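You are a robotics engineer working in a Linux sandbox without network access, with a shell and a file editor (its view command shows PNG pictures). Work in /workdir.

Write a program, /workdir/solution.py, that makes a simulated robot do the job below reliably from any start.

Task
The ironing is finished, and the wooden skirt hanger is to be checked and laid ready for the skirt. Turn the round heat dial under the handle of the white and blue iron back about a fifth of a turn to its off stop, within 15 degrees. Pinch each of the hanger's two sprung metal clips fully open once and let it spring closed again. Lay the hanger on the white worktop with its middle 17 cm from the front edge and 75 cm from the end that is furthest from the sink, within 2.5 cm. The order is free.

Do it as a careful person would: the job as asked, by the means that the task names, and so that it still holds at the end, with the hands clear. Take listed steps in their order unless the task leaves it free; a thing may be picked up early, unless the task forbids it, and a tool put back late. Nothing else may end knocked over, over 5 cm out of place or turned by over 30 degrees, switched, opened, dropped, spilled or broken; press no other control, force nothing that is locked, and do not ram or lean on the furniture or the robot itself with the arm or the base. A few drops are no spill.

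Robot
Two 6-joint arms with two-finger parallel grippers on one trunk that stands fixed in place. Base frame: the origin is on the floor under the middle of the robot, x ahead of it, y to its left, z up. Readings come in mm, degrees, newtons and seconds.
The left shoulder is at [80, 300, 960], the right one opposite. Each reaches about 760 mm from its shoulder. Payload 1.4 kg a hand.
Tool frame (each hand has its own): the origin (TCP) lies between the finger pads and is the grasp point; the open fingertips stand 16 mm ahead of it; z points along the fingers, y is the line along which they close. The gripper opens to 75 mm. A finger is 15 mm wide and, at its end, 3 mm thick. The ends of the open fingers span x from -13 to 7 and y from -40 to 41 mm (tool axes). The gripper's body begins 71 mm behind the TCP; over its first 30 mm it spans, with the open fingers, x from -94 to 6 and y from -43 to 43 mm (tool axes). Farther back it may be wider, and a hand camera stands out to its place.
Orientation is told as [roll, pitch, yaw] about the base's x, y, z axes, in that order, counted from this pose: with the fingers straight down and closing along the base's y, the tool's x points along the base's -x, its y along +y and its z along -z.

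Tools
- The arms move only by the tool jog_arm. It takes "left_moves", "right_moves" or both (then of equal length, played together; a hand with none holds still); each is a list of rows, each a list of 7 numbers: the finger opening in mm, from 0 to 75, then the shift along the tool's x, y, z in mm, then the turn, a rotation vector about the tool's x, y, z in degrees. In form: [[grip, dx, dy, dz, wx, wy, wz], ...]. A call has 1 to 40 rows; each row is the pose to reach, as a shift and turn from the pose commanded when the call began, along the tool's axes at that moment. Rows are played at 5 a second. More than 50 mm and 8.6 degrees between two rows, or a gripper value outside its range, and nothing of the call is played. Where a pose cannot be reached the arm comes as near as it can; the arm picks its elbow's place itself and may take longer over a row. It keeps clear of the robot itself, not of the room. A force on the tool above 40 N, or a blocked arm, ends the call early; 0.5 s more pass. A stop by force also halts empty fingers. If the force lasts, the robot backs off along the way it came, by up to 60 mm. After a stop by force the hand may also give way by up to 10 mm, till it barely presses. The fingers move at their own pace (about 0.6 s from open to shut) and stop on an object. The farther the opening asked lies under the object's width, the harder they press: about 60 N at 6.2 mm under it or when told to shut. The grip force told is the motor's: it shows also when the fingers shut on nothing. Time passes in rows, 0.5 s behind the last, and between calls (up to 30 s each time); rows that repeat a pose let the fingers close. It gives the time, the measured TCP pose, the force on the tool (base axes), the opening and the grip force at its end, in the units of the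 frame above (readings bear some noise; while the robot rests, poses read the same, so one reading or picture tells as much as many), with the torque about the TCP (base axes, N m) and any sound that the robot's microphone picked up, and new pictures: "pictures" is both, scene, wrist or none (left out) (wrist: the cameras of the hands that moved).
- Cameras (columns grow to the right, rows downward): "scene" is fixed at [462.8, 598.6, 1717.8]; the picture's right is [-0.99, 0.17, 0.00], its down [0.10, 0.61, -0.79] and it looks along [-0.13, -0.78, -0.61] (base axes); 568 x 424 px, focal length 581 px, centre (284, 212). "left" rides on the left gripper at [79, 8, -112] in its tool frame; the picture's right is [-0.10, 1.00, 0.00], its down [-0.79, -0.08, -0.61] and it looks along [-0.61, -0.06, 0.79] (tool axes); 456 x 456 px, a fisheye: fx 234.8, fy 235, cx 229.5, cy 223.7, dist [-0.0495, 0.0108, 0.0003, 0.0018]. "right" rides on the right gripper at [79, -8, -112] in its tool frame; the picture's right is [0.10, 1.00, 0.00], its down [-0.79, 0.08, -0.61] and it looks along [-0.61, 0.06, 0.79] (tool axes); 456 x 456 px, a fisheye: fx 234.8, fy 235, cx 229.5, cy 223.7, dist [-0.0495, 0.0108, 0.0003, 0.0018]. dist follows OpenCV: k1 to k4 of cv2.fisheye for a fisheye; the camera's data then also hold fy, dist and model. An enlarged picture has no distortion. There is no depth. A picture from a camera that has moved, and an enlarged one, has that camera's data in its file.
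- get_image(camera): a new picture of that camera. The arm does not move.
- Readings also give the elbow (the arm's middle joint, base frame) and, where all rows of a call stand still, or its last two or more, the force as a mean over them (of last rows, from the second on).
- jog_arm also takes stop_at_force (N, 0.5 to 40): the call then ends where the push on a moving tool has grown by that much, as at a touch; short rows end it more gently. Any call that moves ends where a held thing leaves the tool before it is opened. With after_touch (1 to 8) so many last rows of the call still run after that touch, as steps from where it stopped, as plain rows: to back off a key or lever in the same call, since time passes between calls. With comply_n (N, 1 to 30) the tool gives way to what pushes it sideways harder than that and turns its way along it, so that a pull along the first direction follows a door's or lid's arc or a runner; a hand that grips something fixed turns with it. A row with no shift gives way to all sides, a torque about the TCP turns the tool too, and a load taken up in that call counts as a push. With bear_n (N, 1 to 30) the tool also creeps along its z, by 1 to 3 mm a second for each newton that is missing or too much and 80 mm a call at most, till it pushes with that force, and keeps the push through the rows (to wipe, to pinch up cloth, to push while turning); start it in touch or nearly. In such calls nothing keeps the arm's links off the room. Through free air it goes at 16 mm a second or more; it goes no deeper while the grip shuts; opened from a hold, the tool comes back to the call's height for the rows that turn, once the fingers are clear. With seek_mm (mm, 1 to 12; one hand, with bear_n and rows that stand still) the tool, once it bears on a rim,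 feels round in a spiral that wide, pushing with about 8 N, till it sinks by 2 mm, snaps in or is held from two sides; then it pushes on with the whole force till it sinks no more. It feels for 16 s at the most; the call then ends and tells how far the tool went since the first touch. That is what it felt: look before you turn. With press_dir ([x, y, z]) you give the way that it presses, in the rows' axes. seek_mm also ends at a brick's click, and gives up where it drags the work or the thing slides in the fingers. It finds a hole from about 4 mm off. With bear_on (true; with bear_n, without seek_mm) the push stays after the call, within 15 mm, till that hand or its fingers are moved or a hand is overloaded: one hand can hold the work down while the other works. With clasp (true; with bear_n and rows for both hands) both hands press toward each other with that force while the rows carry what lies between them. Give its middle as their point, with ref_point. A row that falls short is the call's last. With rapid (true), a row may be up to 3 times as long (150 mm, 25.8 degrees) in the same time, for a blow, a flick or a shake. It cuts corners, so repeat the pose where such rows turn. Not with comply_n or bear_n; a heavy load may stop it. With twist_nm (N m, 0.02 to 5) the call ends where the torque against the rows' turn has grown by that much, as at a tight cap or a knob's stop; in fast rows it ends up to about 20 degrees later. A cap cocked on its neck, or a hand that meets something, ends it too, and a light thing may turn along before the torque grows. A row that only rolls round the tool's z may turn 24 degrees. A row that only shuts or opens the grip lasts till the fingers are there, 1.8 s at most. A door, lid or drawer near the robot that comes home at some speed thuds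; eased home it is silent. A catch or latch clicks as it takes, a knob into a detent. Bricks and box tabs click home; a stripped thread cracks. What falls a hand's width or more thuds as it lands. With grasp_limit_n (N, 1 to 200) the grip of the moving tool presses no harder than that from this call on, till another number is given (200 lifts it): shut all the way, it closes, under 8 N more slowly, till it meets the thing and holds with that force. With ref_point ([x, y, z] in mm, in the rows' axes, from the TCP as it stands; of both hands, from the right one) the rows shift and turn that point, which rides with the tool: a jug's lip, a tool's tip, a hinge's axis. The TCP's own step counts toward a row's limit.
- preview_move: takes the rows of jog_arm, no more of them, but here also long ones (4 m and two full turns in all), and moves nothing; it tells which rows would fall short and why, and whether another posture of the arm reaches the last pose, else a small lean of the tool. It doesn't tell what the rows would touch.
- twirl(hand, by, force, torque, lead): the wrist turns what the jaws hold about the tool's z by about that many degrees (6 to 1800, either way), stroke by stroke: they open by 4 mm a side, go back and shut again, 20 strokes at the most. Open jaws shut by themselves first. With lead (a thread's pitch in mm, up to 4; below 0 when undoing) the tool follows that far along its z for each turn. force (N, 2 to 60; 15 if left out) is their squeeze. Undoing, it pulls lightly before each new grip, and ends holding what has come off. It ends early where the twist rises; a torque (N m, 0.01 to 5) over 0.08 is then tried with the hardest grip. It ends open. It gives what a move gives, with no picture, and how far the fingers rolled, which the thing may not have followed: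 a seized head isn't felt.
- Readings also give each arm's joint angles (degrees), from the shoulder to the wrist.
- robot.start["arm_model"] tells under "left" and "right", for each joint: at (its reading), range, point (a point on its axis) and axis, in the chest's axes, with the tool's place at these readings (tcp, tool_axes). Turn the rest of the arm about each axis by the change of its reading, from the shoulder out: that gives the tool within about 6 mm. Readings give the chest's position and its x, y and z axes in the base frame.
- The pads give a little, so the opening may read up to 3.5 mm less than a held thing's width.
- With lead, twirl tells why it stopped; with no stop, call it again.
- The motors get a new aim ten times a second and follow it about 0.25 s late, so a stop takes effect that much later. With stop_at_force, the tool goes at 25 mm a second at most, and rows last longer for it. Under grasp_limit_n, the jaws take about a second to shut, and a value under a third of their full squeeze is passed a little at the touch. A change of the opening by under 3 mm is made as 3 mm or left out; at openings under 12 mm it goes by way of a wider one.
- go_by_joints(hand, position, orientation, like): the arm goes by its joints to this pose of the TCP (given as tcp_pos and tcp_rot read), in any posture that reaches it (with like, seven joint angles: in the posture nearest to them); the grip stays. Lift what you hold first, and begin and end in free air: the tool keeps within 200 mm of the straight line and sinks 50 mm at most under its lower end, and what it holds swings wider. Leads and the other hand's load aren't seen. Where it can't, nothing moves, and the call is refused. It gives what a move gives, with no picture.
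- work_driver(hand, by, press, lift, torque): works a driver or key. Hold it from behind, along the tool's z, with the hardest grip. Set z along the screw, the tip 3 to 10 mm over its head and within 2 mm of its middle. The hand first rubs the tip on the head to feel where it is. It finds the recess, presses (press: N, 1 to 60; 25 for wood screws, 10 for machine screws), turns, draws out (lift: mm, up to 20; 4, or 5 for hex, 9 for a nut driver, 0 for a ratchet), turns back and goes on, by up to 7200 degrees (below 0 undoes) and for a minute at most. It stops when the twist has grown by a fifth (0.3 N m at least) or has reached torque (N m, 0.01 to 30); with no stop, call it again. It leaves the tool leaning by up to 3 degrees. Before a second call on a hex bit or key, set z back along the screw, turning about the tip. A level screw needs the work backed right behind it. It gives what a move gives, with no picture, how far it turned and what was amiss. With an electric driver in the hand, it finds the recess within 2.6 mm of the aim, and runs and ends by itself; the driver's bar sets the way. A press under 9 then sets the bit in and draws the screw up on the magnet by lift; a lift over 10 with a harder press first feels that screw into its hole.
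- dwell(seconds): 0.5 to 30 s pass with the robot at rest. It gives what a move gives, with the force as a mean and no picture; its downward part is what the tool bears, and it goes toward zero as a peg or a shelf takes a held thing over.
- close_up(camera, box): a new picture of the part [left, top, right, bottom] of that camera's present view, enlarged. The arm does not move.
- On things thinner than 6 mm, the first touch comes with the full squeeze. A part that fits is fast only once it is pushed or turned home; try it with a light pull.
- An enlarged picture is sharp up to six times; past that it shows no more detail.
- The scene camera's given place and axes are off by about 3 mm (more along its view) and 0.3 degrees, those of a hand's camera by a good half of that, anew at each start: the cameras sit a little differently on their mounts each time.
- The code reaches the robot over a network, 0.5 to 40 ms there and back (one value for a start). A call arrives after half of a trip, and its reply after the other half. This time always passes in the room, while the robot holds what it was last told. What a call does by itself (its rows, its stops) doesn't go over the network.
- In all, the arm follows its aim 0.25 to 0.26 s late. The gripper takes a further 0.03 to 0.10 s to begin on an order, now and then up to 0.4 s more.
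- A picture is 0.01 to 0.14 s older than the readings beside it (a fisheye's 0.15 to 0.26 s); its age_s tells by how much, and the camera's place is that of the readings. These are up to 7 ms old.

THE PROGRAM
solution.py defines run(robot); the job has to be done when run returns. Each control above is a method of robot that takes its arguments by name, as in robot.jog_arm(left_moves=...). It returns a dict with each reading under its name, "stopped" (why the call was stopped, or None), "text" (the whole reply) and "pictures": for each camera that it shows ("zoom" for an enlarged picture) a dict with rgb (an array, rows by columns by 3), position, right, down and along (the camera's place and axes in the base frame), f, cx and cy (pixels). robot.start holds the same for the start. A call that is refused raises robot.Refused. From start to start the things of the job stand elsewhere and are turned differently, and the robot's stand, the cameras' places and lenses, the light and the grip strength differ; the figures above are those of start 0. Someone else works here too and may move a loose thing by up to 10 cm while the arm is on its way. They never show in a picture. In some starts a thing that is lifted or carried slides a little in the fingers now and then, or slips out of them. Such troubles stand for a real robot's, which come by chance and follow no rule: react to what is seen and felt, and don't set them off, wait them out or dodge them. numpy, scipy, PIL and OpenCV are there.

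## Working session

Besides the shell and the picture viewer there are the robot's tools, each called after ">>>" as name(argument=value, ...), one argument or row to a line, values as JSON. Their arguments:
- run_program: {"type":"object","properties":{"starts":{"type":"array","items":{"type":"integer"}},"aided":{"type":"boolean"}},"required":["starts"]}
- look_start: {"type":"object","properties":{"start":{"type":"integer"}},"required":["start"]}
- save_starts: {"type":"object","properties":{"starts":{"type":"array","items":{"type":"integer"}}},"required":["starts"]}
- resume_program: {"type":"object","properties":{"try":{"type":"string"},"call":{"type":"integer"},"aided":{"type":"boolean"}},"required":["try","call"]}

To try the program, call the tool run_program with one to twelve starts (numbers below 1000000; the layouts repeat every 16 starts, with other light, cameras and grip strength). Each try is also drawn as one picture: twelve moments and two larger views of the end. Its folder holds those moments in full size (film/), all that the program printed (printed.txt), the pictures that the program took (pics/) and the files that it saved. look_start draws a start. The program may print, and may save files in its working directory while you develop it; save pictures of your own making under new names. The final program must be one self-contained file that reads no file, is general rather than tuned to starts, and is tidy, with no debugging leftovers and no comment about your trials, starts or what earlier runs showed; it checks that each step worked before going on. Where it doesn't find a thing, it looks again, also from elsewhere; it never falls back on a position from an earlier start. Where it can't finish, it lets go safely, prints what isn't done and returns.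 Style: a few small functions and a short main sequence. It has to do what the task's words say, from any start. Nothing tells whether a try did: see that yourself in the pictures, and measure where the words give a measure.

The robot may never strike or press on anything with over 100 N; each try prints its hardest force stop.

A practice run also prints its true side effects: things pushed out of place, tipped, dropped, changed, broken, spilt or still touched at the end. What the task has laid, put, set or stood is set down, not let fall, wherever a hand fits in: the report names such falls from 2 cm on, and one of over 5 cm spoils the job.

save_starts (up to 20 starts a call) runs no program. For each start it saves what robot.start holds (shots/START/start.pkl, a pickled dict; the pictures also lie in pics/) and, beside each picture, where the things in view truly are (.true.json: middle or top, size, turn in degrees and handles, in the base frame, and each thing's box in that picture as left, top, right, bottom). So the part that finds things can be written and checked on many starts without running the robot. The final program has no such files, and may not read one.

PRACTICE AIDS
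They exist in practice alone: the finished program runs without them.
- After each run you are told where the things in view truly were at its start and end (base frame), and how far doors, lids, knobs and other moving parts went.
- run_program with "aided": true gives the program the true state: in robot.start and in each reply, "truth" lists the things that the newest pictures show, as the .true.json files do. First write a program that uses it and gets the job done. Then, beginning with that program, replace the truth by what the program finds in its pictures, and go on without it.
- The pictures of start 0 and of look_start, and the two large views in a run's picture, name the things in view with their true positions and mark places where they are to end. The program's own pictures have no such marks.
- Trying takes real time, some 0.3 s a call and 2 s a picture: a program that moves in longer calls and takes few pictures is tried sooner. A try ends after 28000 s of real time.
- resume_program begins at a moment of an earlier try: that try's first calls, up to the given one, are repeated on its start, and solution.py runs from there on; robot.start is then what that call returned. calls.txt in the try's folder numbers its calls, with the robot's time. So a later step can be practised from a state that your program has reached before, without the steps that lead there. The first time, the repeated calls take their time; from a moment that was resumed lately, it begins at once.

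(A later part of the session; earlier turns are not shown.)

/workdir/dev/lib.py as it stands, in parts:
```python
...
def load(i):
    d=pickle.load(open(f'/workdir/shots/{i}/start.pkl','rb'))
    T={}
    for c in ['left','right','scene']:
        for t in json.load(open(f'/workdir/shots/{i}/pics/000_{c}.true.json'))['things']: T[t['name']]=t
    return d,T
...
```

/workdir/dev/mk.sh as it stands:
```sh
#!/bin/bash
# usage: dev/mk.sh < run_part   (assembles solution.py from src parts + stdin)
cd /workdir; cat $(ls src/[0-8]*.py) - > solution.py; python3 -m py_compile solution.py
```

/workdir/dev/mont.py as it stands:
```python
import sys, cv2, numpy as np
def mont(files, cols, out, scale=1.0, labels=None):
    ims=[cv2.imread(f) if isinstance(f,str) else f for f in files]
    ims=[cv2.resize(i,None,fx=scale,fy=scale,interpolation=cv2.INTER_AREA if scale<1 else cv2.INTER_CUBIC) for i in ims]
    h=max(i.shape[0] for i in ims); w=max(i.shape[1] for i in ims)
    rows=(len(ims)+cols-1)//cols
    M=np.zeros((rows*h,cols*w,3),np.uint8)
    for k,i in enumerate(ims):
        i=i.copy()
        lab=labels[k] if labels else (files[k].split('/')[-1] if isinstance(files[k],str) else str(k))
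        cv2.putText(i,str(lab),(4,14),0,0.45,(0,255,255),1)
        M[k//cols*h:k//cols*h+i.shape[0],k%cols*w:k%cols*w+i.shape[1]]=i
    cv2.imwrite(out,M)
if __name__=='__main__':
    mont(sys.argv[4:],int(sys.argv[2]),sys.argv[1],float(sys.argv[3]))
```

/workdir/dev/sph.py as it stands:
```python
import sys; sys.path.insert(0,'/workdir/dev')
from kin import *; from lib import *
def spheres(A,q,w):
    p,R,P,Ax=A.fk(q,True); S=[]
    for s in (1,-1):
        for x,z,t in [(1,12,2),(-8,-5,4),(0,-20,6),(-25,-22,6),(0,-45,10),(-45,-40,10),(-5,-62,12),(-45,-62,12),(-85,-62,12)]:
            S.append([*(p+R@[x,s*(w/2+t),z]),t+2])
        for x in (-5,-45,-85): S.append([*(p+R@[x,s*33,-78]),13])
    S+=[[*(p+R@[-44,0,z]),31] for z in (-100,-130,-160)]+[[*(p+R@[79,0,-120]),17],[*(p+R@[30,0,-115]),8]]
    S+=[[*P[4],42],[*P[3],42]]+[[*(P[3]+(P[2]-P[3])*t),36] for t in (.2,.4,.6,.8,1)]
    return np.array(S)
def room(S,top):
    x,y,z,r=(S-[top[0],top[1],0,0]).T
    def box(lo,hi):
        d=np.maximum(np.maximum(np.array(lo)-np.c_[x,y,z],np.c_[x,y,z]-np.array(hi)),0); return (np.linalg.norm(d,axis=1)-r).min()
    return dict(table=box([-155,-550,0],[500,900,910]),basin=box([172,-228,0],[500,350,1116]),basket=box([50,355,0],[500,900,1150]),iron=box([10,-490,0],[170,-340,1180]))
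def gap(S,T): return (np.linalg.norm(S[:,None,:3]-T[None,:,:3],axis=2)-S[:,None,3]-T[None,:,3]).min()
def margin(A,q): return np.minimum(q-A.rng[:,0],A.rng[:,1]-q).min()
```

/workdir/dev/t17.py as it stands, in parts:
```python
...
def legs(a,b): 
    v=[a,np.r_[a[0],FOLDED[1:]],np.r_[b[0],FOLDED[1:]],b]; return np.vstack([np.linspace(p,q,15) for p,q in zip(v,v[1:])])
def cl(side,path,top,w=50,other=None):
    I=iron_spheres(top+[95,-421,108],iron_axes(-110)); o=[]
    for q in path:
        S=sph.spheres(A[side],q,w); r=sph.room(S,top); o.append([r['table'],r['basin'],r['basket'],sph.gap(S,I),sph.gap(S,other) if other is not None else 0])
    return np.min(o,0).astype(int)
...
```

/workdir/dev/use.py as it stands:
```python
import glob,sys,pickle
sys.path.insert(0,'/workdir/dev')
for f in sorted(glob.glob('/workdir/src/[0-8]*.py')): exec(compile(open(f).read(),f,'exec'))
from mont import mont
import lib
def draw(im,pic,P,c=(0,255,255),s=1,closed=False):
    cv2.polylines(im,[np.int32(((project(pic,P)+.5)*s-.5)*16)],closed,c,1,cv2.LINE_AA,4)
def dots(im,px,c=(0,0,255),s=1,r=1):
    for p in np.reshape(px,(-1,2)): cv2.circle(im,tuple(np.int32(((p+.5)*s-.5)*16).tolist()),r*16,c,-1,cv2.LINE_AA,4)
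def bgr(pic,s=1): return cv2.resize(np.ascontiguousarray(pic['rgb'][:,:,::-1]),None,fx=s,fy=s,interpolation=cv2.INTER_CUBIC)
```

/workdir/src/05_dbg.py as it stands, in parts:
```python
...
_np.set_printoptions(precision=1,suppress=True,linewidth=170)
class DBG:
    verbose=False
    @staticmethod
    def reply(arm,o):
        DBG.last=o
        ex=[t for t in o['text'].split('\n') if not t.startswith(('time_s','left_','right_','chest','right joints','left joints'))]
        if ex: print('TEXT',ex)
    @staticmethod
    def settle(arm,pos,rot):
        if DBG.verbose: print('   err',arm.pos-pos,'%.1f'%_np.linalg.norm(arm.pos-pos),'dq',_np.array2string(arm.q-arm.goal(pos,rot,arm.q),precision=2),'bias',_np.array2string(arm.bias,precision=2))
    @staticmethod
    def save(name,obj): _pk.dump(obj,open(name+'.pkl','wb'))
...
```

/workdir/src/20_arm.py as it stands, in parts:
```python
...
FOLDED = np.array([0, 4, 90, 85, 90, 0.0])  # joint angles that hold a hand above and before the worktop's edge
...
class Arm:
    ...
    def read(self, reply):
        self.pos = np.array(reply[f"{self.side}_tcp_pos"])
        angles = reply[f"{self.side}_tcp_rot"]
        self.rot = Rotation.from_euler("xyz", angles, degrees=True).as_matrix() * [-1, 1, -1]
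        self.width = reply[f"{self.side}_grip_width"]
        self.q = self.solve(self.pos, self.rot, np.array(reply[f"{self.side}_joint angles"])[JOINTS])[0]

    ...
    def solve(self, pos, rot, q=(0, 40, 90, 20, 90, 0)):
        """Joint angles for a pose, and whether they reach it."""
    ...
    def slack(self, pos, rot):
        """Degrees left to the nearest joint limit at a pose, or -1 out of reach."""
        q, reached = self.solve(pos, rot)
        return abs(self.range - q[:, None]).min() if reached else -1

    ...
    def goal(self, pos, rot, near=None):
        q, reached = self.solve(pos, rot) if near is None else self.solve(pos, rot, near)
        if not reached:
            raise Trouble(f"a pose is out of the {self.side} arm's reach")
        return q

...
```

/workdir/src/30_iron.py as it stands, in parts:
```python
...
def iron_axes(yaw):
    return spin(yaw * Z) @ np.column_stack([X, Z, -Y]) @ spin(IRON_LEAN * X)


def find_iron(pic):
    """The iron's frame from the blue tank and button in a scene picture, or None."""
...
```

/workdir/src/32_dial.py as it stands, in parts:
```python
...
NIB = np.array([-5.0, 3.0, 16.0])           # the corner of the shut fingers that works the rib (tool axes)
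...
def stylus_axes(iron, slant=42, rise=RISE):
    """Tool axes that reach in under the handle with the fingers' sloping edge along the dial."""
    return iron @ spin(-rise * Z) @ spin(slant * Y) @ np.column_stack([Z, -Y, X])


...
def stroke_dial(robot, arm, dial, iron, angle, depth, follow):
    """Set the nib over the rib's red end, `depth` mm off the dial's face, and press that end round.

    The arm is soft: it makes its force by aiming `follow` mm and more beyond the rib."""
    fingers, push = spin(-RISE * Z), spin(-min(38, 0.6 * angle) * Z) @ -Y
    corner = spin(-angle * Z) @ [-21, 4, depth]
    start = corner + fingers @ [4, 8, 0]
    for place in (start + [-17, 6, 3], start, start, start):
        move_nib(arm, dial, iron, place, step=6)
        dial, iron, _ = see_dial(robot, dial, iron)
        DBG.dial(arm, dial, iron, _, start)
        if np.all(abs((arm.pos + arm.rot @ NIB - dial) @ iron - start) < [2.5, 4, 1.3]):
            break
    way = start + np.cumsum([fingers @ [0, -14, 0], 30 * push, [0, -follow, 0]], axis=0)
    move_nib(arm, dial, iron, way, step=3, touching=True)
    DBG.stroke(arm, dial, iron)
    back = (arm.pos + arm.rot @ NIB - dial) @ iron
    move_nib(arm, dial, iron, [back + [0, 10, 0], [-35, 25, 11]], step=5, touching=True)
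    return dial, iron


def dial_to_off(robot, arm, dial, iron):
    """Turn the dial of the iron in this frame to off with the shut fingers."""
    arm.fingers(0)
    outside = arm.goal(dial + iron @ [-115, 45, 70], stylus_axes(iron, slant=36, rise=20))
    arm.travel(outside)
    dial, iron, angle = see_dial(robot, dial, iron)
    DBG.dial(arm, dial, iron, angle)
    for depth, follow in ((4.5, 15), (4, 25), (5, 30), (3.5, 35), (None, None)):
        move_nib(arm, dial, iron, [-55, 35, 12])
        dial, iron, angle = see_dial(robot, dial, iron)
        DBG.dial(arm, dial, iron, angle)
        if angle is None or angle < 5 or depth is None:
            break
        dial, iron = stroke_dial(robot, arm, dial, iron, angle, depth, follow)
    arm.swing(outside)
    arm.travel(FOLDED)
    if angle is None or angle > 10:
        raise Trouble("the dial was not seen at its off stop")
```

```bash
cd /workdir; cat > dev/t20.py <<'E'
__name__='x'
exec(open('/workdir/dev/t17.py').read())
for i in (1,2,4,15,14):
    d,T=lib.load(i); f=find_iron(d['pictures']['scene']); D=np.array(T['steam iron heat dial']['centre']); 
    top=D-[95,-421,108]
    dial,iron=f
    print(i,top)
    for off in ([-115,45,70],[-115,45,50],[-100,45,40]):
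      for sl,ri in ((36,20),(42,17),(42,25),(45,30),(50,25)):
        q,ok=R.solve(dial+iron@off,stylus_axes(iron,sl,ri)); print('  ',off,sl,ri,ok,q)
    rot=stylus_axes(iron)
    for pl in ([-55,35,12],[-10,25,4.5],[-25,-35,4.5]):
        p=dial+iron@pl-rot@NIB; q,ok=R.solve(p,rot); print('   near',pl,ok,q)
E
python3 dev/t20.py
```

```text
1 [530. -50. 910.]
   [-115, 45, 70] 36 20 True [ 11.7  67.7  13.8  62.9 167.3 -17. ]
   [-115, 45, 70] 42 17 True [ 12.1  46.2  62.9   9.3 166.7 -44.1]
   [-115, 45, 70] 42 25 True [ 11.6  46.5  55.2  28.4 161.4 -27.6]
   [-115, 45, 70] 45 30 True [ 11.2  41.6  62.4  22.6 156.5 -27.4]
   [-115, 45, 70] 50 25 True [ 11.6  37.6  76.8  -2.3 156.7 -44.4]
   [-115, 45, 50] 36 20 False [ 10.6  63.2  24.1  51.3 166.6 -22.7]
   [-115, 45, 50] 42 17 True [ 11.   51.   54.3  11.1 165.7 -46.2]
   [-115, 45, 50] 42 25 True [ 10.4  52.   44.9  31.  160.5 -29.8]
   [-115, 45, 50] 45 30 True [ 10.   46.6  53.6  25.1 155.6 -29. ]
   [-115, 45, 50] 50 25 True [ 10.5  41.6  69.6  -0.1 155.6 -45.5]
   [-100, 45, 40] 36 20 False [  8.8  62.9  25.1  45.6 165.4 -27.9]
   [-100, 45, 40] 42 17 True [  9.1  50.8  55.1   7.6 164.  -49.3]
   [-100, 45, 40] 42 25 True [  8.5  51.4  46.4  27.1 159.  -33. ]
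   [-100, 45, 40] 45 30 True [  8.1  46.4  54.1  22.4 153.9 -31.6]
   [-100, 45, 40] 50 25 True [  8.5  41.7  69.5  -1.6 153.7 -47.1]
   near [-55, 35, 12] True [  4.8  48.7  60.6  -0.5 160.  -54.2]
   near [-10, 25, 4.5] True [  0.   46.3  67.9  -8.9 155.4 -57.9]
   near [-25, -35, 4.5] True [  1.2  53.9  67.7 -15.6 156.5 -57.1]
2 [480.   0. 910.]
   [-115, 45, 70] 36 20 False [ 22.5  56.5  32.4  88.  169.5  22.4]
   [-115, 45, 70] 42 17 True [ 23.3  36.8  72.3  41.2 172.7 -11.7]
   [-115, 45, 70] 42 25 True [ 22.8  35.2  70.   47.4 166.6  -4.2]
   [-115, 45, 70] 45 30 True [ 22.6  29.1  79.2  34.2 162.5 -10.5]
   [-115, 45, 70] 50 25 True [ 23.3  24.8  93.7   5.  164.4 -32.4]
   [-115, 45, 50] 36 20 False [ 21.1  61.5  22.   88.  169.5  14.3]
   [-115, 45, 50] 42 17 True [ 21.7  38.2  70.9  31.9 171.9 -21.2]
   [-115, 45, 50] 42 25 True [ 21.3  37.7  66.1  43.3 165.8  -9.8]
   [-115, 45, 50] 45 30 True [ 21.   31.9  74.9  32.  161.5 -14.5]
   [-115, 45, 50] 50 25 True [ 21.7  27.6  89.5   3.4 163.  -35.4]
   [-100, 45, 40] 36 20 True [ 19.   51.4  41.4  71.6 169.2   3.5]
   [-100, 45, 40] 42 17 True [ 19.6  35.7  76.5  18.8 170.4 -31.2]
   [-100, 45, 40] 42 25 True [ 19.1  35.5  70.5  34.5 164.6 -16.7]
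   [-100, 45, 40] 45 30 True [ 18.8  30.6  77.5  26.  160.  -19.4]
   [-100, 45, 40] 50 25 True [ 19.4  27.   91.   -0.8 161.  -39. ]
   near [-55, 35, 12] True [ 14.9  32.   86.2  -0.3 166.5 -44.5]
   near [-10, 25, 4.5] True [  9.5  29.3  94.8 -13.7 161.5 -52.5]
   near [-25, -35, 4.5] True [ 10.6  37.8  95.3 -21.6 162.6 -51.3]
4 [530. -50. 910.]
   [-115, 45, 70] 36 20 False [ 12.7  63.9  20.7  66.3 168.4 -10.2]
   [-115, 45, 70] 42 17 True [ 13.1  45.6  62.7  15.2 168.5 -38.9]
   [-115, 45, 70] 42 25 True [ 12.6  46.1  54.8  33.7 163.  -22.8]
   [-115, 45, 70] 45 30 True [ 12.3  40.9  63.   26.2 158.2 -23.8]
   [-115, 45, 70] 50 25 True [ 12.8  36.5  77.9  -0.2 158.8 -42.1]
   [-115, 45, 50] 36 20 False [ 11.6  62.1  25.6  56.8 167.8 -16.7]
   [-115, 45, 50] 42 17 True [ 11.9  50.   55.   15.5 167.5 -41.9]
   [-115, 45, 50] 42 25 True [ 11.4  51.3  45.4  35.4 162.1 -25.5]
   [-115, 45, 50] 45 30 True [ 11.1  45.5  54.8  27.9 157.3 -25.8]
   [-115, 45, 50] 50 25 True [ 11.6  40.3  71.2   1.4 157.7 -43.4]
   [-100, 45, 40] 36 20 False [  9.7  62.5  24.8  52.4 166.7 -21.6]
   [-100, 45, 40] 42 17 True [ 10.   49.3  56.8  10.5 165.8 -45.9]
   [-100, 45, 40] 42 25 True [  9.5  50.1  48.   30.2 160.6 -29.4]
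   [-100, 45, 40] 45 30 True [  9.1  44.9  56.   24.5 155.7 -28.8]
   [-100, 45, 40] 50 25 True [  9.5  40.2  71.5  -0.5 155.8 -45.3]
   near [-55, 35, 12] True [  5.8  46.8  63.5   0.4 161.9 -52.1]
   near [-10, 25, 4.5] True [  0.9  44.   71.6  -9.  157.3 -56.5]
   near [-25, -35, 4.5] True [  2.   51.7  71.4 -15.8 158.4 -55.7]
15 [480.   0. 910.]
   [-115, 45, 70] 36 20 False [ 21.3  71.9   2.   88.  169.5  28.2]
   [-115, 45, 70] 42 17 False [ 21.9  65.3  18.   88.  173.7  16.2]
   [-115, 45, 70] 42 25 True [ 21.5  53.3  37.1  78.  167.9  12. ]
   [-115, 45, 70] 45 30 True [ 21.4  41.3  57.9  54.6 164.6   1.3]
   [-115, 45, 70] 50 25 True [ 22.2  33.7  77.9  21.7 167.5 -22.3]
   [-115, 45, 50] 36 20 False [ 19.8  62.4  22.   82.9 169.9  20.5]
   [-115, 45, 50] 42 17 True [ 20.3  67.3  13.9  85.3 173.5   4.6]
   [-115, 45, 50] 42 25 True [ 19.9  57.1  29.8  74.7 167.5   5. ]
   [-115, 45, 50] 45 30 True [ 19.8  44.2  53.   51.7 163.8  -3.9]
   [-115, 45, 50] 50 25 True [ 20.5  36.2  74.1  18.3 166.2 -27. ]
   [-100, 45, 40] 36 20 False [ 17.8  62.3  22.   82.5 169.9  13.9]
   [-100, 45, 40] 42 17 True [ 18.3  51.   46.6  53.9 172.8 -10.6]
   [-100, 45, 40] 42 25 True [ 17.9  50.1  43.4  59.9 166.7  -3.4]
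   [-100, 45, 40] 45 30 True [ 17.7  41.3  58.5  43.4 162.7  -9.8]
   [-100, 45, 40] 50 25 True [ 18.4  34.8  77.2  11.9 164.5 -32. ]
   near [-55, 35, 12] True [ 14.   40.3  70.   19.  170.  -33. ]
   near [-10, 25, 4.5] True [  9.1  34.9  84.   -2.3 165.8 -45.9]
   near [-25, -35, 4.5] True [ 10.   43.   84.2  -8.8 166.6 -44.2]
14 [ 480. -200.  910.]
   [-115, 45, 70] 36 20 True [ -3.5  29.3  89.2  -4.7 153.3 -49.2]
   [-115, 45, 70] 42 17 True [ -3.6  27.   99.  -23.5 149.6 -61. ]
   [-115, 45, 70] 42 25 True [ -4.5  24.5  95.5  -8.7 145.3 -48.5]
   [-115, 45, 70] 45 30 True [ -5.4  21.6  97.4  -7.4 139.7 -44.9]
   [-115, 45, 70] 50 25 True [ -5.3  20.7 105.3 -23.1 138.2 -55.2]
   [-115, 45, 50] 36 20 True [ -4.1  33.3  82.3  -2.3 152.7 -49.7]
   [-115, 45, 50] 42 17 True [ -4.2  30.7  92.7 -21.  149.  -61.3]
   [-115, 45, 50] 42 25 True [ -5.   28.4  89.   -6.5 144.8 -48.8]
   [-115, 45, 50] 45 30 True [ -6.   25.5  91.1  -5.2 139.2 -45.2]
   [-115, 45, 50] 50 25 True [ -5.9  24.4  99.3 -21.  137.6 -55.4]
   [-100, 45, 40] 36 20 True [ -6.1  34.6  80.3  -3.  150.9 -51.4]
   [-100, 45, 40] 42 17 True [ -6.3  31.9  90.6 -20.8 147.  -62.1]
   [-100, 45, 40] 42 25 True [ -7.1  29.7  86.9  -6.7 142.8 -50.1]
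   [-100, 45, 40] 45 30 True [ -8.1  26.9  89.   -5.3 137.2 -46.3]
   [-100, 45, 40] 50 25 True [ -8.1  25.7  97.2 -20.6 135.5 -56. ]
   near [-55, 35, 12] True [-11.   33.8  88.6 -22.  142.3 -63.6]
   near [-10, 25, 4.5] True [-16.5  35.6  87.9 -24.3 136.9 -65.1]
   near [-25, -35, 4.5] True [-14.8  43.2  89.6 -33.2 138.6 -64.6]
```

```bash
cd /workdir; cat runs/017_start0/printed.txt | cut -c1-200; cat runs/017_start3/printed.txt | cut -c1-200; cat runs/017_start9/printed.txt | cut -c1-200; ls runs/017_start0 runs/017_start0/pics | head -80
```

```text
nib [-103.1   18.    38. ] dial [ 560. -569. 1033.] werr [ 1. -6.  0.] ang 70.7 n 61 res 1.4 true 70.0 [579.0, -572.0, 1019.0]
nib [-59.4  27.8  11.5] dial [ 557. -572. 1036.] werr [ 1. -6. -1.] ang 69.4 n 66 res 0.5 true 70.0 [579.0, -572.0, 1019.0]
nib [-17.7   3.1   4.5] dial [ 559. -574. 1039.] werr [-0. -6. -0.] ang 69.5 n 45 res 0.5 true 70.0 [579.0, -572.0, 1019.0]
nib [-2.2  1.7 -1.8] dial [ 558. -574. 1039.] werr [-1. -5. -0.] ang None n 36 res 0.8 true 70.0 [579.0, -573.0, 1019.0]
nib [-1.9  1.8 -2.6] dial [ 557. -574. 1039.] werr [-1. -5. -0.] ang None n 38 res 0.9 true 70.0 [579.0, -573.0, 1019.0]
nib [-1.8  1.1 -2.9] dial [ 556. -574. 1039.] werr [-1. -5. -0.] ang None n 39 res 0.9 true 70.0 [579.0, -573.0, 1019.0]
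stroke end [-16.2 -21.6  10.7] lag [ 0.1  8.4 -1.4] F [-0.4  1.5 -0.3]
nib [-48.1  31.4  12.7] dial [ 558. -569. 1037.] werr [ 1. -6. -0.] ang 69.3 n 63 res 0.8 true 70.0 [579.0, -573.0, 1019.0]
nib [-20.1   4.7   5. ] dial [ 559. -574. 1039.] werr [-0. -5.  0.] ang 69.5 n 48 res 0.7 true 70.0 [579.0, -573.0, 1019.0]
nib [-2.7  1.4 -0.5] dial [ 557. -574. 1039.] werr [-1. -5. -0.] ang None n 37 res 0.7 true 70.0 [579.0, -573.0, 1019.0]
nib [-2.6  1.7 -1. ] dial [ 557. -574. 1039.] werr [-1. -5. -0.] ang None n 38 res 0.9 true 70.0 [579.0, -573.0, 1019.0]
nib [-2.3  2.  -0.4] dial [ 557. -575. 1039.] werr [-1. -5.  0.] ang None n 36 res 0.8 true 70.0 [579.0, -573.0, 1019.0]
stroke end [-10.6  11.1   5.5] lag [ 3.8 49.2 -6.7] F [-0.1  8.1  3.6]
nib [-47.6  32.3  14.3] dial [ 561. -571. 1037.] werr [ 1. -6.  1.] ang 44.7 n 61 res 0.7 true 45.9 [581.0, -574.0, 1019.0]
nib [-19.    3.1   4.3] dial [ 560. -575. 1039.] werr [ 0. -6.  0.] ang 44.7 n 46 res 0.7 true 45.9 [581.0, -574.0, 1019.0]
nib [1.1 0.3 0.3] dial [ 559. -575. 1039.] werr [-1. -6.  0.] ang 45.0 n 31 res 0.9 true 45.9 [581.0, -574.0, 1019.0]
stroke end [-19.8 -44.8  12.3] lag [ 0.4  5.5 -0.8] F [0.7 1.7 1.9]
nib [-51.2  33.   10.4] dial [ 561. -571. 1037.] werr [ 1. -6.  0.] ang 44.6 n 63 res 0.6 true 45.8 [581.0, -574.0, 1019.0]
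nib [-20.5   6.7   3.4] dial [ 560. -575. 1039.] werr [ 0. -6.  0.] ang 44.6 n 48 res 0.8 true 45.8 [581.0, -574.0, 1019.0]
nib [-0.1  2.  -0.3] dial [ 559. -575. 1039.] werr [-1. -6. -0.] ang 44.7 n 34 res 1.1 true 45.8 [581.0, -574.0, 1019.0]
TEXT ['heard: click']
stroke end [-14.8  -3.3   7. ] lag [ 4.7 49.9 -5.2] F [ 0.3 10.1  3.7]
nib [-50.9  32.   10.6] dial [ 561. -571. 1037.] werr [ 1. -6.  1.] ang -1.9 n 63 res 0.6 true 0.0 [581.0, -574.0, 1019.0]
None time_s: 102.0 ['time_s: 102.0', 'left hand out of reach, approached as far as the arm can: row 17 (row 17: joint 4, 6 at its end (1 is at the shoulder); short by 3.0 mm and 8.0 degrees)', "left j
nib [-97.9  34.3  40.2] dial [ 624. -519. 1018.] werr [ 2. -3. -0.] ang 70.4 n 64 res 1.5 true 70.0 [629.0, -522.0, 1019.0]
nib [-57.1  31.6  13.5] dial [ 623. -521. 1018.] werr [ 2. -2. -1.] ang 69.5 n 59 res 1.1 true 70.0 [629.0, -522.0, 1019.0]
nib [-16.3   3.8   3.3] dial [ 624. -521. 1020.] werr [ 1. -2.  0.] ang 69.6 n 40 res 0.8 true 70.0 [629.0, -522.0, 1019.0]
nib [ 0.7  0.  -0.4] dial [ 624. -522. 1021.] werr [ 1. -2.  0.] ang None n 29 res 1.1 true 70.0 [629.0, -522.0, 1019.0]
TEXT ['heard: click']
stroke end [-15.7   2.4   3.7] lag [ 1.  31.2 -3.3] F [0.3 6.4 2.7]
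nib [-51.5  39.   10.5] dial [ 626. -518. 1018.] werr [ 2. -2.  1.] ang -1.8 n 64 res 1.1 true 0.0 [629.0, -522.0, 1019.0]
nib [-104.4   33.8   52.1] dial [ 578. -517. 1023.] werr [-0.  5.  0.] ang 69.7 n 61 res 1.8 true 70.0 [579.0, -522.0, 1019.0]
nib [-54.2  42.4  12.9] dial [ 576. -516. 1016.] werr [ 0.  5. -2.] ang 69.0 n 60 res 0.7 true 70.0 [579.0, -522.0, 1019.0]
nib [-17.3   6.8   5.2] dial [ 579. -517. 1014.] werr [-0.  5. -1.] ang 69.4 n 46 res 0.9 true 70.0 [579.0, -522.0, 1019.0]
nib [ 0.7  2.2 -0.1] dial [ 579. -516. 1012.] werr [-1.  5. -1.] ang None n 32 res 1.0 true 70.0 [579.0, -522.0, 1019.0]
TEXT ['heard: click']
stroke end [-17.6   2.6   0.2] lag [ 3.  31.2  0.6] F [0.3 5.9 2. ]
nib [-52.3  30.9  12.5] dial [ 579. -515. 1015.] werr [-0.  5. -0.] ang -1.6 n 63 res 0.5 true 0.0 [579.0, -522.0, 1019.0]
runs/017_start0:
calls.txt
film
film.png
pics
printed.txt
solution.py

runs/017_start0/pics:
000_left.json
000_left.png
000_right.json
000_right.png
000_scene.json
000_scene.png
002_scene.json
002_scene.png
009_right.json
009_right.png
010_zoom.json
010_zoom.png
012_right.json
012_right.png
013_zoom.json
013_zoom.png
015_right.json
015_right.png
016_zoom.json
016_zoom.png
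019_right.json
019_right.png
020_zoom.json
020_zoom.png
022_right.json
022_right.png
023_zoom.json
023_zoom.png
025_right.json
025_right.png
026_zoom.json
026_zoom.png
032_right.json
032_right.png
033_zoom.json
033_zoom.png
035_right.json
035_right.png
036_zoom.json
036_zoom.png
038_right.json
038_right.png
039_zoom.json
039_zoom.png
042_right.json
042_right.png
043_zoom.json
043_zoom.png
045_right.json
045_right.png
046_zoom.json
046_zoom.png
052_right.json
052_right.png
053_zoom.json
053_zoom.png
055_right.json
055_right.png
056_zoom.json
056_zoom.png
058_right.json
058_right.png
059_zoom.json
059_zoom.png
065_right.json
065_right.png
066_zoom.json
066_zoom.png
068_right.json
068_right.png
069_zoom.json
```

```bash
cd /workdir; python3 - <<'E'
import re
p='src/32_dial.py'; s=open(p).read()
s=s.replace("stylus_axes(iron, slant=36, rise=20)","stylus_axes(iron, slant=47, rise=28)")
s=s.replace("start = corner + fingers @ [4, 8, 0]","start = corner + fingers @ [6, 8, 0]")
s=s.replace("((4.5, 15), (4, 25), (5, 30), (3.5, 35), (None, None))","((4, 20), (3.5, 30), (4.5, 35), (3, 35), (None, None))")
open(p,'w').write(s)
p='src/05_dbg.py'; s=open(p).read()
s=s.replace("class DBG:","""import builtins as _b
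def print(*a):
    with open('dbg.txt','a') as f: _b.print(*a,file=f)
    if str(a[0]).startswith(('Trouble','NOT')): _b.print(*a)
class DBG:""")
open(p,'w').write(s)
E
cat > dev/t20.py <<'E'
__name__='x'
exec(open('/workdir/dev/t17.py').read())
rng=np.random.default_rng(0)
for top in ([480,0],[530,0],[530,-50],[480,-200],[530,-200]):
    top=np.r_[top,910.]; o=[]
    for k in range(30):
        dial=top+[95,-421,108]+rng.normal(size=3)*[8,12,0]; iron=iron_axes(-110+rng.normal()*2.5)
        o.append(R.slack(dial+iron@[-115,45,70],stylus_axes(iron,47,28)))
    dial=top+[95,-421,108]; iron=iron_axes(-110)
    q=R.goal(dial+iron@[-115,45,70],stylus_axes(iron,47,28))
    q2=R.goal(dial+iron@[-55,35,12]-stylus_axes(iron)@NIB,stylus_axes(iron))
    print(top,np.min(o).round(),cl('right',legs(FOLDED,q),top,0),cl('right',np.linspace(q,q2,10),top,0))
E
python3 dev/t20.py; dev/mk.sh </dev/null
```

```text
(no output)
```

```bash
cd /workdir; rm -f dbg.txt; echo "import builtins; print=builtins.print" >> dev/use.py; python3 dev/t20.py; dev/mk.sh </dev/null
```

```text
[480.   0. 910.] 11.0 [ 84  55 433  86   0] [109  25 433  28   0]
[530.   0. 910.] -1.0 [ 89  55 435  86   0] [109  25 435  28   0]
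[530. -50. 910.] -1.0 [ 83  55 439  86   0] [109  25 439  28   0]
[ 480. -200.  910.] 32.0 [ 71  55 431  86   0] [109  25 446  28   0]
[ 530. -200.  910.] 30.0 [ 76  55 445  86   0] [109  25 445  28   0]
```

```bash
cd /workdir; cat > dev/t20.py <<'E'
__name__='x'
exec(open('/workdir/dev/t17.py').read())
for top in ([480,0],[530,0],[530,-50]):
  top=np.r_[top,910.]
  for sl,ri in ((47,28),(50,25),(52,28),(55,25)):
    o=[];rng=np.random.default_rng(0)
    for k in range(40):
        dial=top+[95,-421,108]+rng.normal(size=3)*[8,12,0]; iron=iron_axes(-110+rng.normal()*2.5)
        o.append(R.slack(dial+iron@[-115,45,70],stylus_axes(iron,sl,ri)))
    dial=top+[95,-421,108]; iron=iron_axes(-110)
    q=R.solve(dial+iron@[-115,45,70],stylus_axes(iron,sl,ri))
    print(top,sl,ri,np.sort(o)[:8].round(),q,R.solve(dial+iron@[-55,35,12]-stylus_axes(iron)@NIB,stylus_axes(iron)))
E
python3 dev/t20.py
```

```text
[480.   0. 910.] 47 28 [11. 11. 11. 12. 12. 12. 12. 12.] (array([ 21.3,  32.7,  76.2,  28.9, 164.2, -16.2]), np.True_) (array([ 13.6,  37. ,  77.7,   5.9, 167.5, -41.9]), np.True_)
[480.   0. 910.] 50 25 [ 9. 10. 10. 10. 10. 11. 11. 11.] (array([ 21.7,  29.8,  85.8,   9.8, 165.1, -30.4]), np.True_) (array([ 13.6,  37. ,  77.7,   5.9, 167.5, -41.9]), np.True_)
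[480.   0. 910.] 52 28 [11. 12. 12. 13. 13. 14. 14. 14.] (array([ 21.6,  27.4,  89.2,   5.8, 162.4, -30.9]), np.True_) (array([ 13.6,  37. ,  77.7,   5.9, 167.5, -41.9]), np.True_)
[480.   0. 910.] 55 25 [11. 12. 12. 12. 13. 13. 14. 14.] (array([ 21.9,  26.2,  96.3, -11.1, 162.2, -43.8]), np.True_) (array([ 13.6,  37. ,  77.7,   5.9, 167.5, -41.9]), np.True_)
[530.   0. 910.] 47 28 [-1. -1. 12. 13. 13. 13. 14. 14.] (array([ 19.3,  44.2,  58.2,  30.5, 162.8, -21.3]), np.True_) (array([ 12.3,  49.8,  56.3,  11.8, 166.4, -44.6]), np.True_)
[530.   0. 910.] 50 25 [10. 11. 11. 12. 12. 12. 13. 13.] (array([ 19.6,  40.4,  69.7,  11.2, 163.4, -34.6]), np.True_) (array([ 12.3,  49.8,  56.3,  11.8, 166.4, -44.6]), np.True_)
[530.   0. 910.] 52 28 [13. 14. 14. 14. 15. 15. 15. 16.] (array([ 19.4,  37.9,  73.5,   7.8, 160.6, -34.3]), np.True_) (array([ 12.3,  49.8,  56.3,  11.8, 166.4, -44.6]), np.True_)
[530.   0. 910.] 55 25 [13. 14. 14. 14. 15. 15. 16. 16.] (array([ 19.7,  36.3,  81.1,  -8.2, 160.2, -46.1]), np.True_) (array([ 12.3,  49.8,  56.3,  11.8, 166.4, -44.6]), np.True_)
[530. -50. 910.] 47 28 [15. 16. 16. 16. 17. 17. 18. 18.] (array([ 13.8,  38.1,  70.7,  14.5, 158.5, -31.5]), np.True_) (array([  7. ,  46.3,  64.5,  -0.4, 161.6, -52.4]), np.True_)
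[530. -50. 910.] 50 25 [14. 15. 16. 16. 17. 17. 17. 17.] (array([ 14.1,  36.1,  78.8,  -1. , 158.5, -42.5]), np.True_) (array([  7. ,  46.3,  64.5,  -0.4, 161.6, -52.4]), np.True_)
[530. -50. 910.] 52 28 [17. 18. 18. 19. 19. 20. 20. 20.] (array([ 13.8,  33.9,  81.6,  -2.5, 155.5, -41. ]), np.True_) (array([  7. ,  46.3,  64.5,  -0.4, 161.6, -52.4]), np.True_)
[530. -50. 910.] 55 25 [18. 19. 19. 19. 20. 21. 21. 21.] (array([ 14. ,  33. ,  87.6, -15.5, 154.8, -50.5]), np.True_) (array([  7. ,  46.3,  64.5,  -0.4, 161.6, -52.4]), np.True_)
```

```bash
cd /workdir; sed -i 's/slant=47, rise=28/slant=50, rise=27/' src/32_dial.py; dev/mk.sh </dev/null
```

```text
(no output)
```

>>> run_program(
  starts=[0,2,4,15],
  aided=true,
)

```text
start 0: the program ran to its end; ended at 797 s after 510 calls; force stops 0; side effects: none; picture: runs/018_start0/film.png
truly, at the start (base frame, mm): steam iron heat dial middle [575.0, -571.0, 1018.0], turned to 70.0 degrees (shut 0.0, open 270.0); skirt hanger left clip middle [553.0, -176.0, 923.0], turned to -0.0 degrees (shut 0.0, open 22.0); skirt hanger right clip middle [333.0, -176.0, 923.0], turned to -0.0 degrees (shut 0.0, open 22.0); skirt hanger middle [443.0, -197.0, 916.0], turned -180.0 degrees; white worktop top [480.0, -150.0, 910.0], turned -180.0 degrees; boiler mains switch middle [211.0, -687.0, 1101.0], turned to 10.0 degrees (shut -10.0, open 10.0); washer programme dial middle [299.0, 170.0, 754.0], turned to 0.0 degrees (shut 0.0, open 300.0); washer start button middle [305.0, 373.0, 730.0], slid to -0.0 (shut 0.0, open 3.0); washer extra rinse button middle [305.0, 417.0, 730.0], slid to -0.0 (shut 0.0, open 3.0); washer spin speed button middle [305.0, 461.0, 730.0], slid to -0.0 (shut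 0.0, open 3.0); steam iron middle [569.0, -569.0, 1035.0], turned 160.0 degrees; detergent drawer middle [367.0, 610.0, 736.0], slid to 0.0 (shut 0.0, open 150.0); steam iron cord middle [621.0, -638.0, 918.0]; handkerchief middle [718.0, 422.0, 918.0], its own corners [[817.0, 533.0, 919.0], [610.0, 518.0, 918.0], [619.0, 311.0, 918.0], [826.0, 324.0, 918.0]], 100% lying open
truly, at the end (base frame, mm): steam iron heat dial middle [576.0, -572.0, 1018.0], turned to 7.5 degrees (shut 0.0, open 270.0); skirt hanger left clip middle [588.0, 4.0, 923.0], turned to -0.0 degrees (shut 0.0, open 22.0); skirt hanger right clip middle [402.0, 122.0, 923.0], turned to -0.0 degrees (shut 0.0, open 22.0); skirt hanger middle [483.0, 46.0, 916.0], turned 148.0 degrees; white worktop top [480.0, -150.0, 910.0], turned -180.0 degrees; washer spin speed button middle [305.0, 461.0, 730.0], slid to -0.0 (shut 0.0, open 3.0); washer extra rinse button middle [305.0, 417.0, 730.0], slid to -0.0 (shut 0.0, open 3.0); washer start button middle [305.0, 373.0, 730.0], slid to -0.0 (shut 0.0, open 3.0); detergent drawer middle [367.0, 610.0, 736.0], slid to 0.0 (shut 0.0, open 150.0); steam iron middle [570.0, -570.0, 1035.0], turned 161.0 degrees; washer programme dial middle [299.0, 170.0, 754.0], turned to 0.0 degrees (shut 0.0, open 300.0)
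truly, parts that move: steam iron heat dial turns from 0 (shut) to 270 (open) degrees: 70 at the start, 7.5 to 70 on the way, 7.5 at the end; skirt hanger left clip turns from 0 (shut) to 22 (open) degrees: -0 at the start, -0 to 22 on the way, -0 at the end; skirt hanger right clip turns from 0 (shut) to 22 (open) degrees: -0 at the start, -0 to -0 on the way, -0 at the end; boiler mains switch turns from -10 (shut) to 10 (open) degrees: 10 at the start, 10 to 10 on the way, 10 at the end; washer programme dial turns from 0 (shut) to 300 (open) degrees: 0 at the start, 0 to 0 on the way, 0 at the end; washer start button slides from 0 (shut) to 3 (open) mm: -0 at the start, -0 to -0 on the way, -0 at the end; washer extra rinse button slides from 0 (shut) to 3 (open) mm: -0 at the start, -0 to -0 on the way, -0 at the end; washer spin speed button slides from 0 (shut) to 3 (open) mm: -0 at the start, -0 to -0 on the way, -0 at the end
Trouble in the step 'turn the iron's dial off': the dial was not seen at its off stop
Trouble in the step 'pinch both clips': a clip was not pinched fully open
Trouble in the step 'pinch both clips': a clip was not pinched fully open
Trouble in the step 'pinch both clips': a clip was not pinched fully open
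Trouble in the step 'pinch both clips': a clip was not pinched fully open
Trouble in the step 'pinch both clips': a clip was not pinched fully open
NOT DONE: pinch both clips

start 2: the program ran to its end; ended at 653 s after 389 calls; force stops 0; side effects: none; picture: runs/018_start2/film.png
truly, at the start (base frame, mm): steam iron heat dial middle [575.0, -421.0, 1018.0], turned to 70.0 degrees (shut 0.0, open 270.0); skirt hanger left clip middle [576.0, -85.0, 923.0], turned to -0.0 degrees (shut 0.0, open 22.0); skirt hanger right clip middle [356.0, -85.0, 923.0], turned to -0.0 degrees (shut 0.0, open 22.0); skirt hanger middle [466.0, -106.0, 916.0], turned -180.0 degrees; white worktop top [480.0, 0.0, 910.0], turned -180.0 degrees; washer programme dial middle [299.0, 320.0, 754.0], turned to 0.0 degrees (shut 0.0, open 300.0); washer start button middle [305.0, 523.0, 730.0], slid to -0.0 (shut 0.0, open 3.0); washer extra rinse button middle [305.0, 567.0, 730.0], slid to -0.0 (shut 0.0, open 3.0); steam iron middle [569.0, -419.0, 1035.0], turned 160.0 degrees; washer spin speed button middle [305.0, 611.0, 730.0], slid to -0.0 (shut 0.0, open 3.0); steam iron cord middle [621.0, -488.0, 918.0]; detergent drawer middle [367.0, 760.0, 736.0], slid to 0.0 (shut 0.0, open 150.0)
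truly, at the end (base frame, mm): steam iron heat dial middle [575.0, -421.0, 1018.0], turned to 0.0 degrees (shut 0.0, open 270.0); skirt hanger left clip middle [601.0, 202.0, 923.0], turned to -0.0 degrees (shut 0.0, open 22.0); skirt hanger right clip middle [387.0, 250.0, 923.0], turned to -0.0 degrees (shut 0.0, open 22.0); skirt hanger middle [489.0, 206.0, 916.0], turned 167.0 degrees; white worktop top [480.0, 0.0, 910.0], turned -180.0 degrees; boiler mains switch middle [211.0, -537.0, 1101.0], turned to 10.0 degrees (shut -10.0, open 10.0); washer start button middle [305.0, 523.0, 730.0], slid to -0.0 (shut 0.0, open 3.0); washer extra rinse button middle [305.0, 567.0, 730.0], slid to -0.0 (shut 0.0, open 3.0); steam iron middle [569.0, -419.0, 1035.0], turned 160.0 degrees; washer programme dial middle [299.0, 320.0, 754.0], turned to 0.0 degrees (shut 0.0, open 300.0); steam iron cord middle [621.0, -488.0, 918.0]
truly, parts that move: steam iron heat dial turns from 0 (shut) to 270 (open) degrees: 70 at the start, -0 to 70 on the way, 0 at the end; skirt hanger left clip turns from 0 (shut) to 22 (open) degrees: -0 at the start, -0 to 22 on the way, -0 at the end; skirt hanger right clip turns from 0 (shut) to 22 (open) degrees: -0 at the start, -0 to -0 on the way, -0 at the end; washer programme dial turns from 0 (shut) to 300 (open) degrees: 0 at the start, 0 to 0 on the way, 0 at the end; washer start button slides from 0 (shut) to 3 (open) mm: -0 at the start, -0 to -0 on the way, -0 at the end; washer extra rinse button slides from 0 (shut) to 3 (open) mm: -0 at the start, -0 to -0 on the way, -0 at the end; washer spin speed button slides from 0 (shut) to 3 (open) mm: -0 at the start, -0 to -0 on the way, -0 at the end; detergent drawer slides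 from 0 (shut) to 150 (open) mm: 0 at the start, 0 to 0 on the way, 0 at the end
Trouble in the step 'pinch both clips': a clip was not pinched fully open
Trouble in the step 'pinch both clips': a clip was not pinched fully open
Trouble in the step 'pinch both clips': a clip was not pinched fully open
Trouble in the step 'pinch both clips': a clip was not pinched fully open
Trouble in the step 'pinch both clips': a clip was not pinched fully open
NOT DONE: pinch both clips

start 4: the program ran to its end; ended at 943 s after 629 calls; force stops 0; side effects: none; picture: runs/018_start4/film.png
truly, at the start (base frame, mm): steam iron heat dial middle [625.0, -471.0, 1018.0], turned to 70.0 degrees (shut 0.0, open 270.0); skirt hanger left clip middle [606.0, -162.0, 923.0], turned to -0.0 degrees (shut 0.0, open 22.0); skirt hanger right clip middle [386.0, -162.0, 923.0], turned to -0.0 degrees (shut 0.0, open 22.0); skirt hanger middle [496.0, -183.0, 916.0], turned -180.0 degrees; white worktop top [530.0, -50.0, 910.0], turned -180.0 degrees; washer programme dial middle [349.0, 270.0, 754.0], turned to 0.0 degrees (shut 0.0, open 300.0); washer start button middle [355.0, 473.0, 730.0], slid to -0.0 (shut 0.0, open 3.0); washer extra rinse button middle [355.0, 517.0, 730.0], slid to -0.0 (shut 0.0, open 3.0); washer spin speed button middle [355.0, 561.0, 730.0], slid to -0.0 (shut 0.0, open 3.0); bucket handle middle [399.0, 81.0, 666.0], turned to -0.0 degrees (shut 0.0, open 200.0); boiler mains switch middle [261.0, -587.0, 1101.0], turned to 10.0 degrees (shut -10.0, open 10.0); steam iron middle [619.0, -469.0, 1035.0], turned 160.0 degrees; steam iron cord middle [671.0, -538.0, 918.0]; bucket middle [452.0, 5.0, 601.0], turned -180.0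 degrees
truly, at the end (base frame, mm): steam iron heat dial middle [622.0, -478.0, 1018.0], turned to 0.0 degrees (shut 0.0, open 270.0); skirt hanger left clip middle [640.0, 130.0, 923.0], turned to -0.0 degrees (shut 0.0, open 22.0); skirt hanger right clip middle [429.0, 192.0, 923.0], turned to -0.0 degrees (shut 0.0, open 22.0); skirt hanger middle [529.0, 141.0, 916.0], turned 164.0 degrees; white worktop top [530.0, -50.0, 910.0], turned -180.0 degrees; washer start button middle [355.0, 473.0, 730.0], slid to -0.0 (shut 0.0, open 3.0); washer extra rinse button middle [355.0, 517.0, 730.0], slid to -0.0 (shut 0.0, open 3.0); washer spin speed button middle [355.0, 561.0, 730.0], slid to -0.0 (shut 0.0, open 3.0); washer programme dial middle [349.0, 270.0, 754.0], turned to 0.0 degrees (shut 0.0, open 300.0); steam iron middle [616.0, -477.0, 1035.0], turned 165.0 degrees; detergent drawer middle [417.0, 710.0, 736.0], slid to 0.0 (shut 0.0, open 150.0); steam iron cord middle [670.0, -543.0, 918.0]
truly, parts that move: steam iron heat dial turns from 0 (shut) to 270 (open) degrees: 70 at the start, 0 to 70 on the way, 0 at the end; skirt hanger left clip turns from 0 (shut) to 22 (open) degrees: -0 at the start, -0 to 22 on the way, -0 at the end; skirt hanger right clip turns from 0 (shut) to 22 (open) degrees: -0 at the start, -0 to -0 on the way, -0 at the end; washer programme dial turns from 0 (shut) to 300 (open) degrees: 0 at the start, 0 to 0 on the way, 0 at the end; washer start button slides from 0 (shut) to 3 (open) mm: -0 at the start, -0 to -0 on the way, -0 at the end; washer extra rinse button slides from 0 (shut) to 3 (open) mm: -0 at the start, -0 to -0 on the way, -0 at the end; washer spin speed button slides from 0 (shut) to 3 (open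) mm: -0 at the start, -0 to -0 on the way, -0 at the end; bucket handle turns from 0 (shut) to 200 (open) degrees: -0 at the start, -0 to -0 on the way, -0 at the end
Trouble in the step 'turn the iron's dial off': the dial was not seen at its off stop
Trouble in the step 'turn the iron's dial off': the dial was not seen at its off stop
Trouble in the step 'pinch both clips': a clip was not pinched fully open
Trouble in the step 'pinch both clips': a clip was not pinched fully open
Trouble in the step 'pinch both clips': a clip was not pinched fully open
Trouble in the step 'pinch both clips': a clip was not pinched fully open
Trouble in the step 'pinch both clips': a clip was not pinched fully open
NOT DONE: pinch both clips

start 15: the program ran to its end; ended at 1170 s after 795 calls; force stops 0; side effects: none; picture: runs/018_start15/film.png
truly, at the start (base frame, mm): steam iron heat dial middle [575.0, -421.0, 1018.0], turned to 70.0 degrees (shut 0.0, open 270.0); skirt hanger left clip middle [582.0, -126.0, 923.0], turned to -0.0 degrees (shut 0.0, open 22.0); skirt hanger right clip middle [362.0, -126.0, 923.0], turned to -0.0 degrees (shut 0.0, open 22.0); skirt hanger middle [472.0, -147.0, 916.0], turned -180.0 degrees; white worktop top [480.0, 0.0, 910.0], turned -180.0 degrees; boiler mains switch middle [211.0, -537.0, 1101.0], turned to 10.0 degrees (shut -10.0, open 10.0); washer start button middle [305.0, 523.0, 730.0], slid to -0.0 (shut 0.0, open 3.0); washer programme dial middle [299.0, 320.0, 754.0], turned to 0.0 degrees (shut 0.0, open 300.0); washer extra rinse button middle [305.0, 567.0, 730.0], slid to -0.0 (shut 0.0, open 3.0); steam iron middle [569.0, -419.0, 1035.0], turned 160.0 degrees; washer spin speed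 button middle [305.0, 611.0, 730.0], slid to -0.0 (shut 0.0, open 3.0); steam iron cord middle [621.0, -488.0, 918.0]; detergent drawer middle [367.0, 760.0, 736.0], slid to 0.0 (shut 0.0, open 150.0)
truly, at the end (base frame, mm): steam iron heat dial middle [564.0, -444.0, 1018.0], turned to 70.0 degrees (shut 0.0, open 270.0); skirt hanger left clip middle [597.0, 212.0, 923.0], turned to -0.0 degrees (shut 0.0, open 22.0); skirt hanger right clip middle [380.0, 251.0, 923.0], turned to -0.0 degrees (shut 0.0, open 22.0); skirt hanger middle [485.0, 211.0, 916.0], turned 170.0 degrees; white worktop top [480.0, 0.0, 910.0], turned -180.0 degrees; washer start button middle [305.0, 523.0, 730.0], slid to -0.0 (shut 0.0, open 3.0); steam iron middle [558.0, -444.0, 1035.0], turned 176.0 degrees; washer extra rinse button middle [305.0, 567.0, 730.0], slid to -0.0 (shut 0.0, open 3.0); washer programme dial middle [299.0, 320.0, 754.0], turned to 0.0 degrees (shut 0.0, open 300.0); washer spin speed button middle [305.0, 611.0, 730.0], slid to -0.0 (shut 0.0, open 3.0); steam iron cord middle [617.0, -501.0, 918.0]
truly, parts that move: steam iron heat dial turns from 0 (shut) to 270 (open) degrees: 70 at the start, 70 to 70 on the way, 70 at the end; skirt hanger left clip turns from 0 (shut) to 22 (open) degrees: -0 at the start, -0 to 22 on the way, -0 at the end; skirt hanger right clip turns from 0 (shut) to 22 (open) degrees: -0 at the start, -0 to -0 on the way, -0 at the end; boiler mains switch turns from -10 (shut) to 10 (open) degrees: 10 at the start, 10 to 10 on the way, 10 at the end; washer start button slides from 0 (shut) to 3 (open) mm: -0 at the start, -0 to -0 on the way, -0 at the end; washer programme dial turns from 0 (shut) to 300 (open) degrees: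 0 at the start, 0 to 0 on the way, 0 at the end; washer extra rinse button slides from 0 (shut) to 3 (open) mm: -0 at the start, -0 to -0 on the way, -0 at the end; washer spin speed button slides from 0 (shut) to 3 (open) mm: -0 at the start, -0 to -0 on the way, -0 at the end
Trouble in the step 'turn the iron's dial off': the dial was not seen at its off stop
Trouble in the step 'turn the iron's dial off': the dial was not seen at its off stop
Trouble in the step 'turn the iron's dial off': the dial was not seen at its off stop
Trouble in the step 'turn the iron's dial off': the dial was not seen at its off stop
Trouble in the step 'turn the iron's dial off': the dial was not seen at its off stop
NOT DONE: turn the iron's dial off
Trouble in the step 'pinch both clips': a clip was not pinched fully open
Trouble in the step 'pinch both clips': a clip was not pinched fully open
Trouble in the step 'pinch both clips': a clip was not pinched fully open
Trouble in the step 'pinch both clips': a clip was not pinched fully open
Trouble in the step 'pinch both clips': a clip was not pinched fully open
NOT DONE: pinch both clips
```

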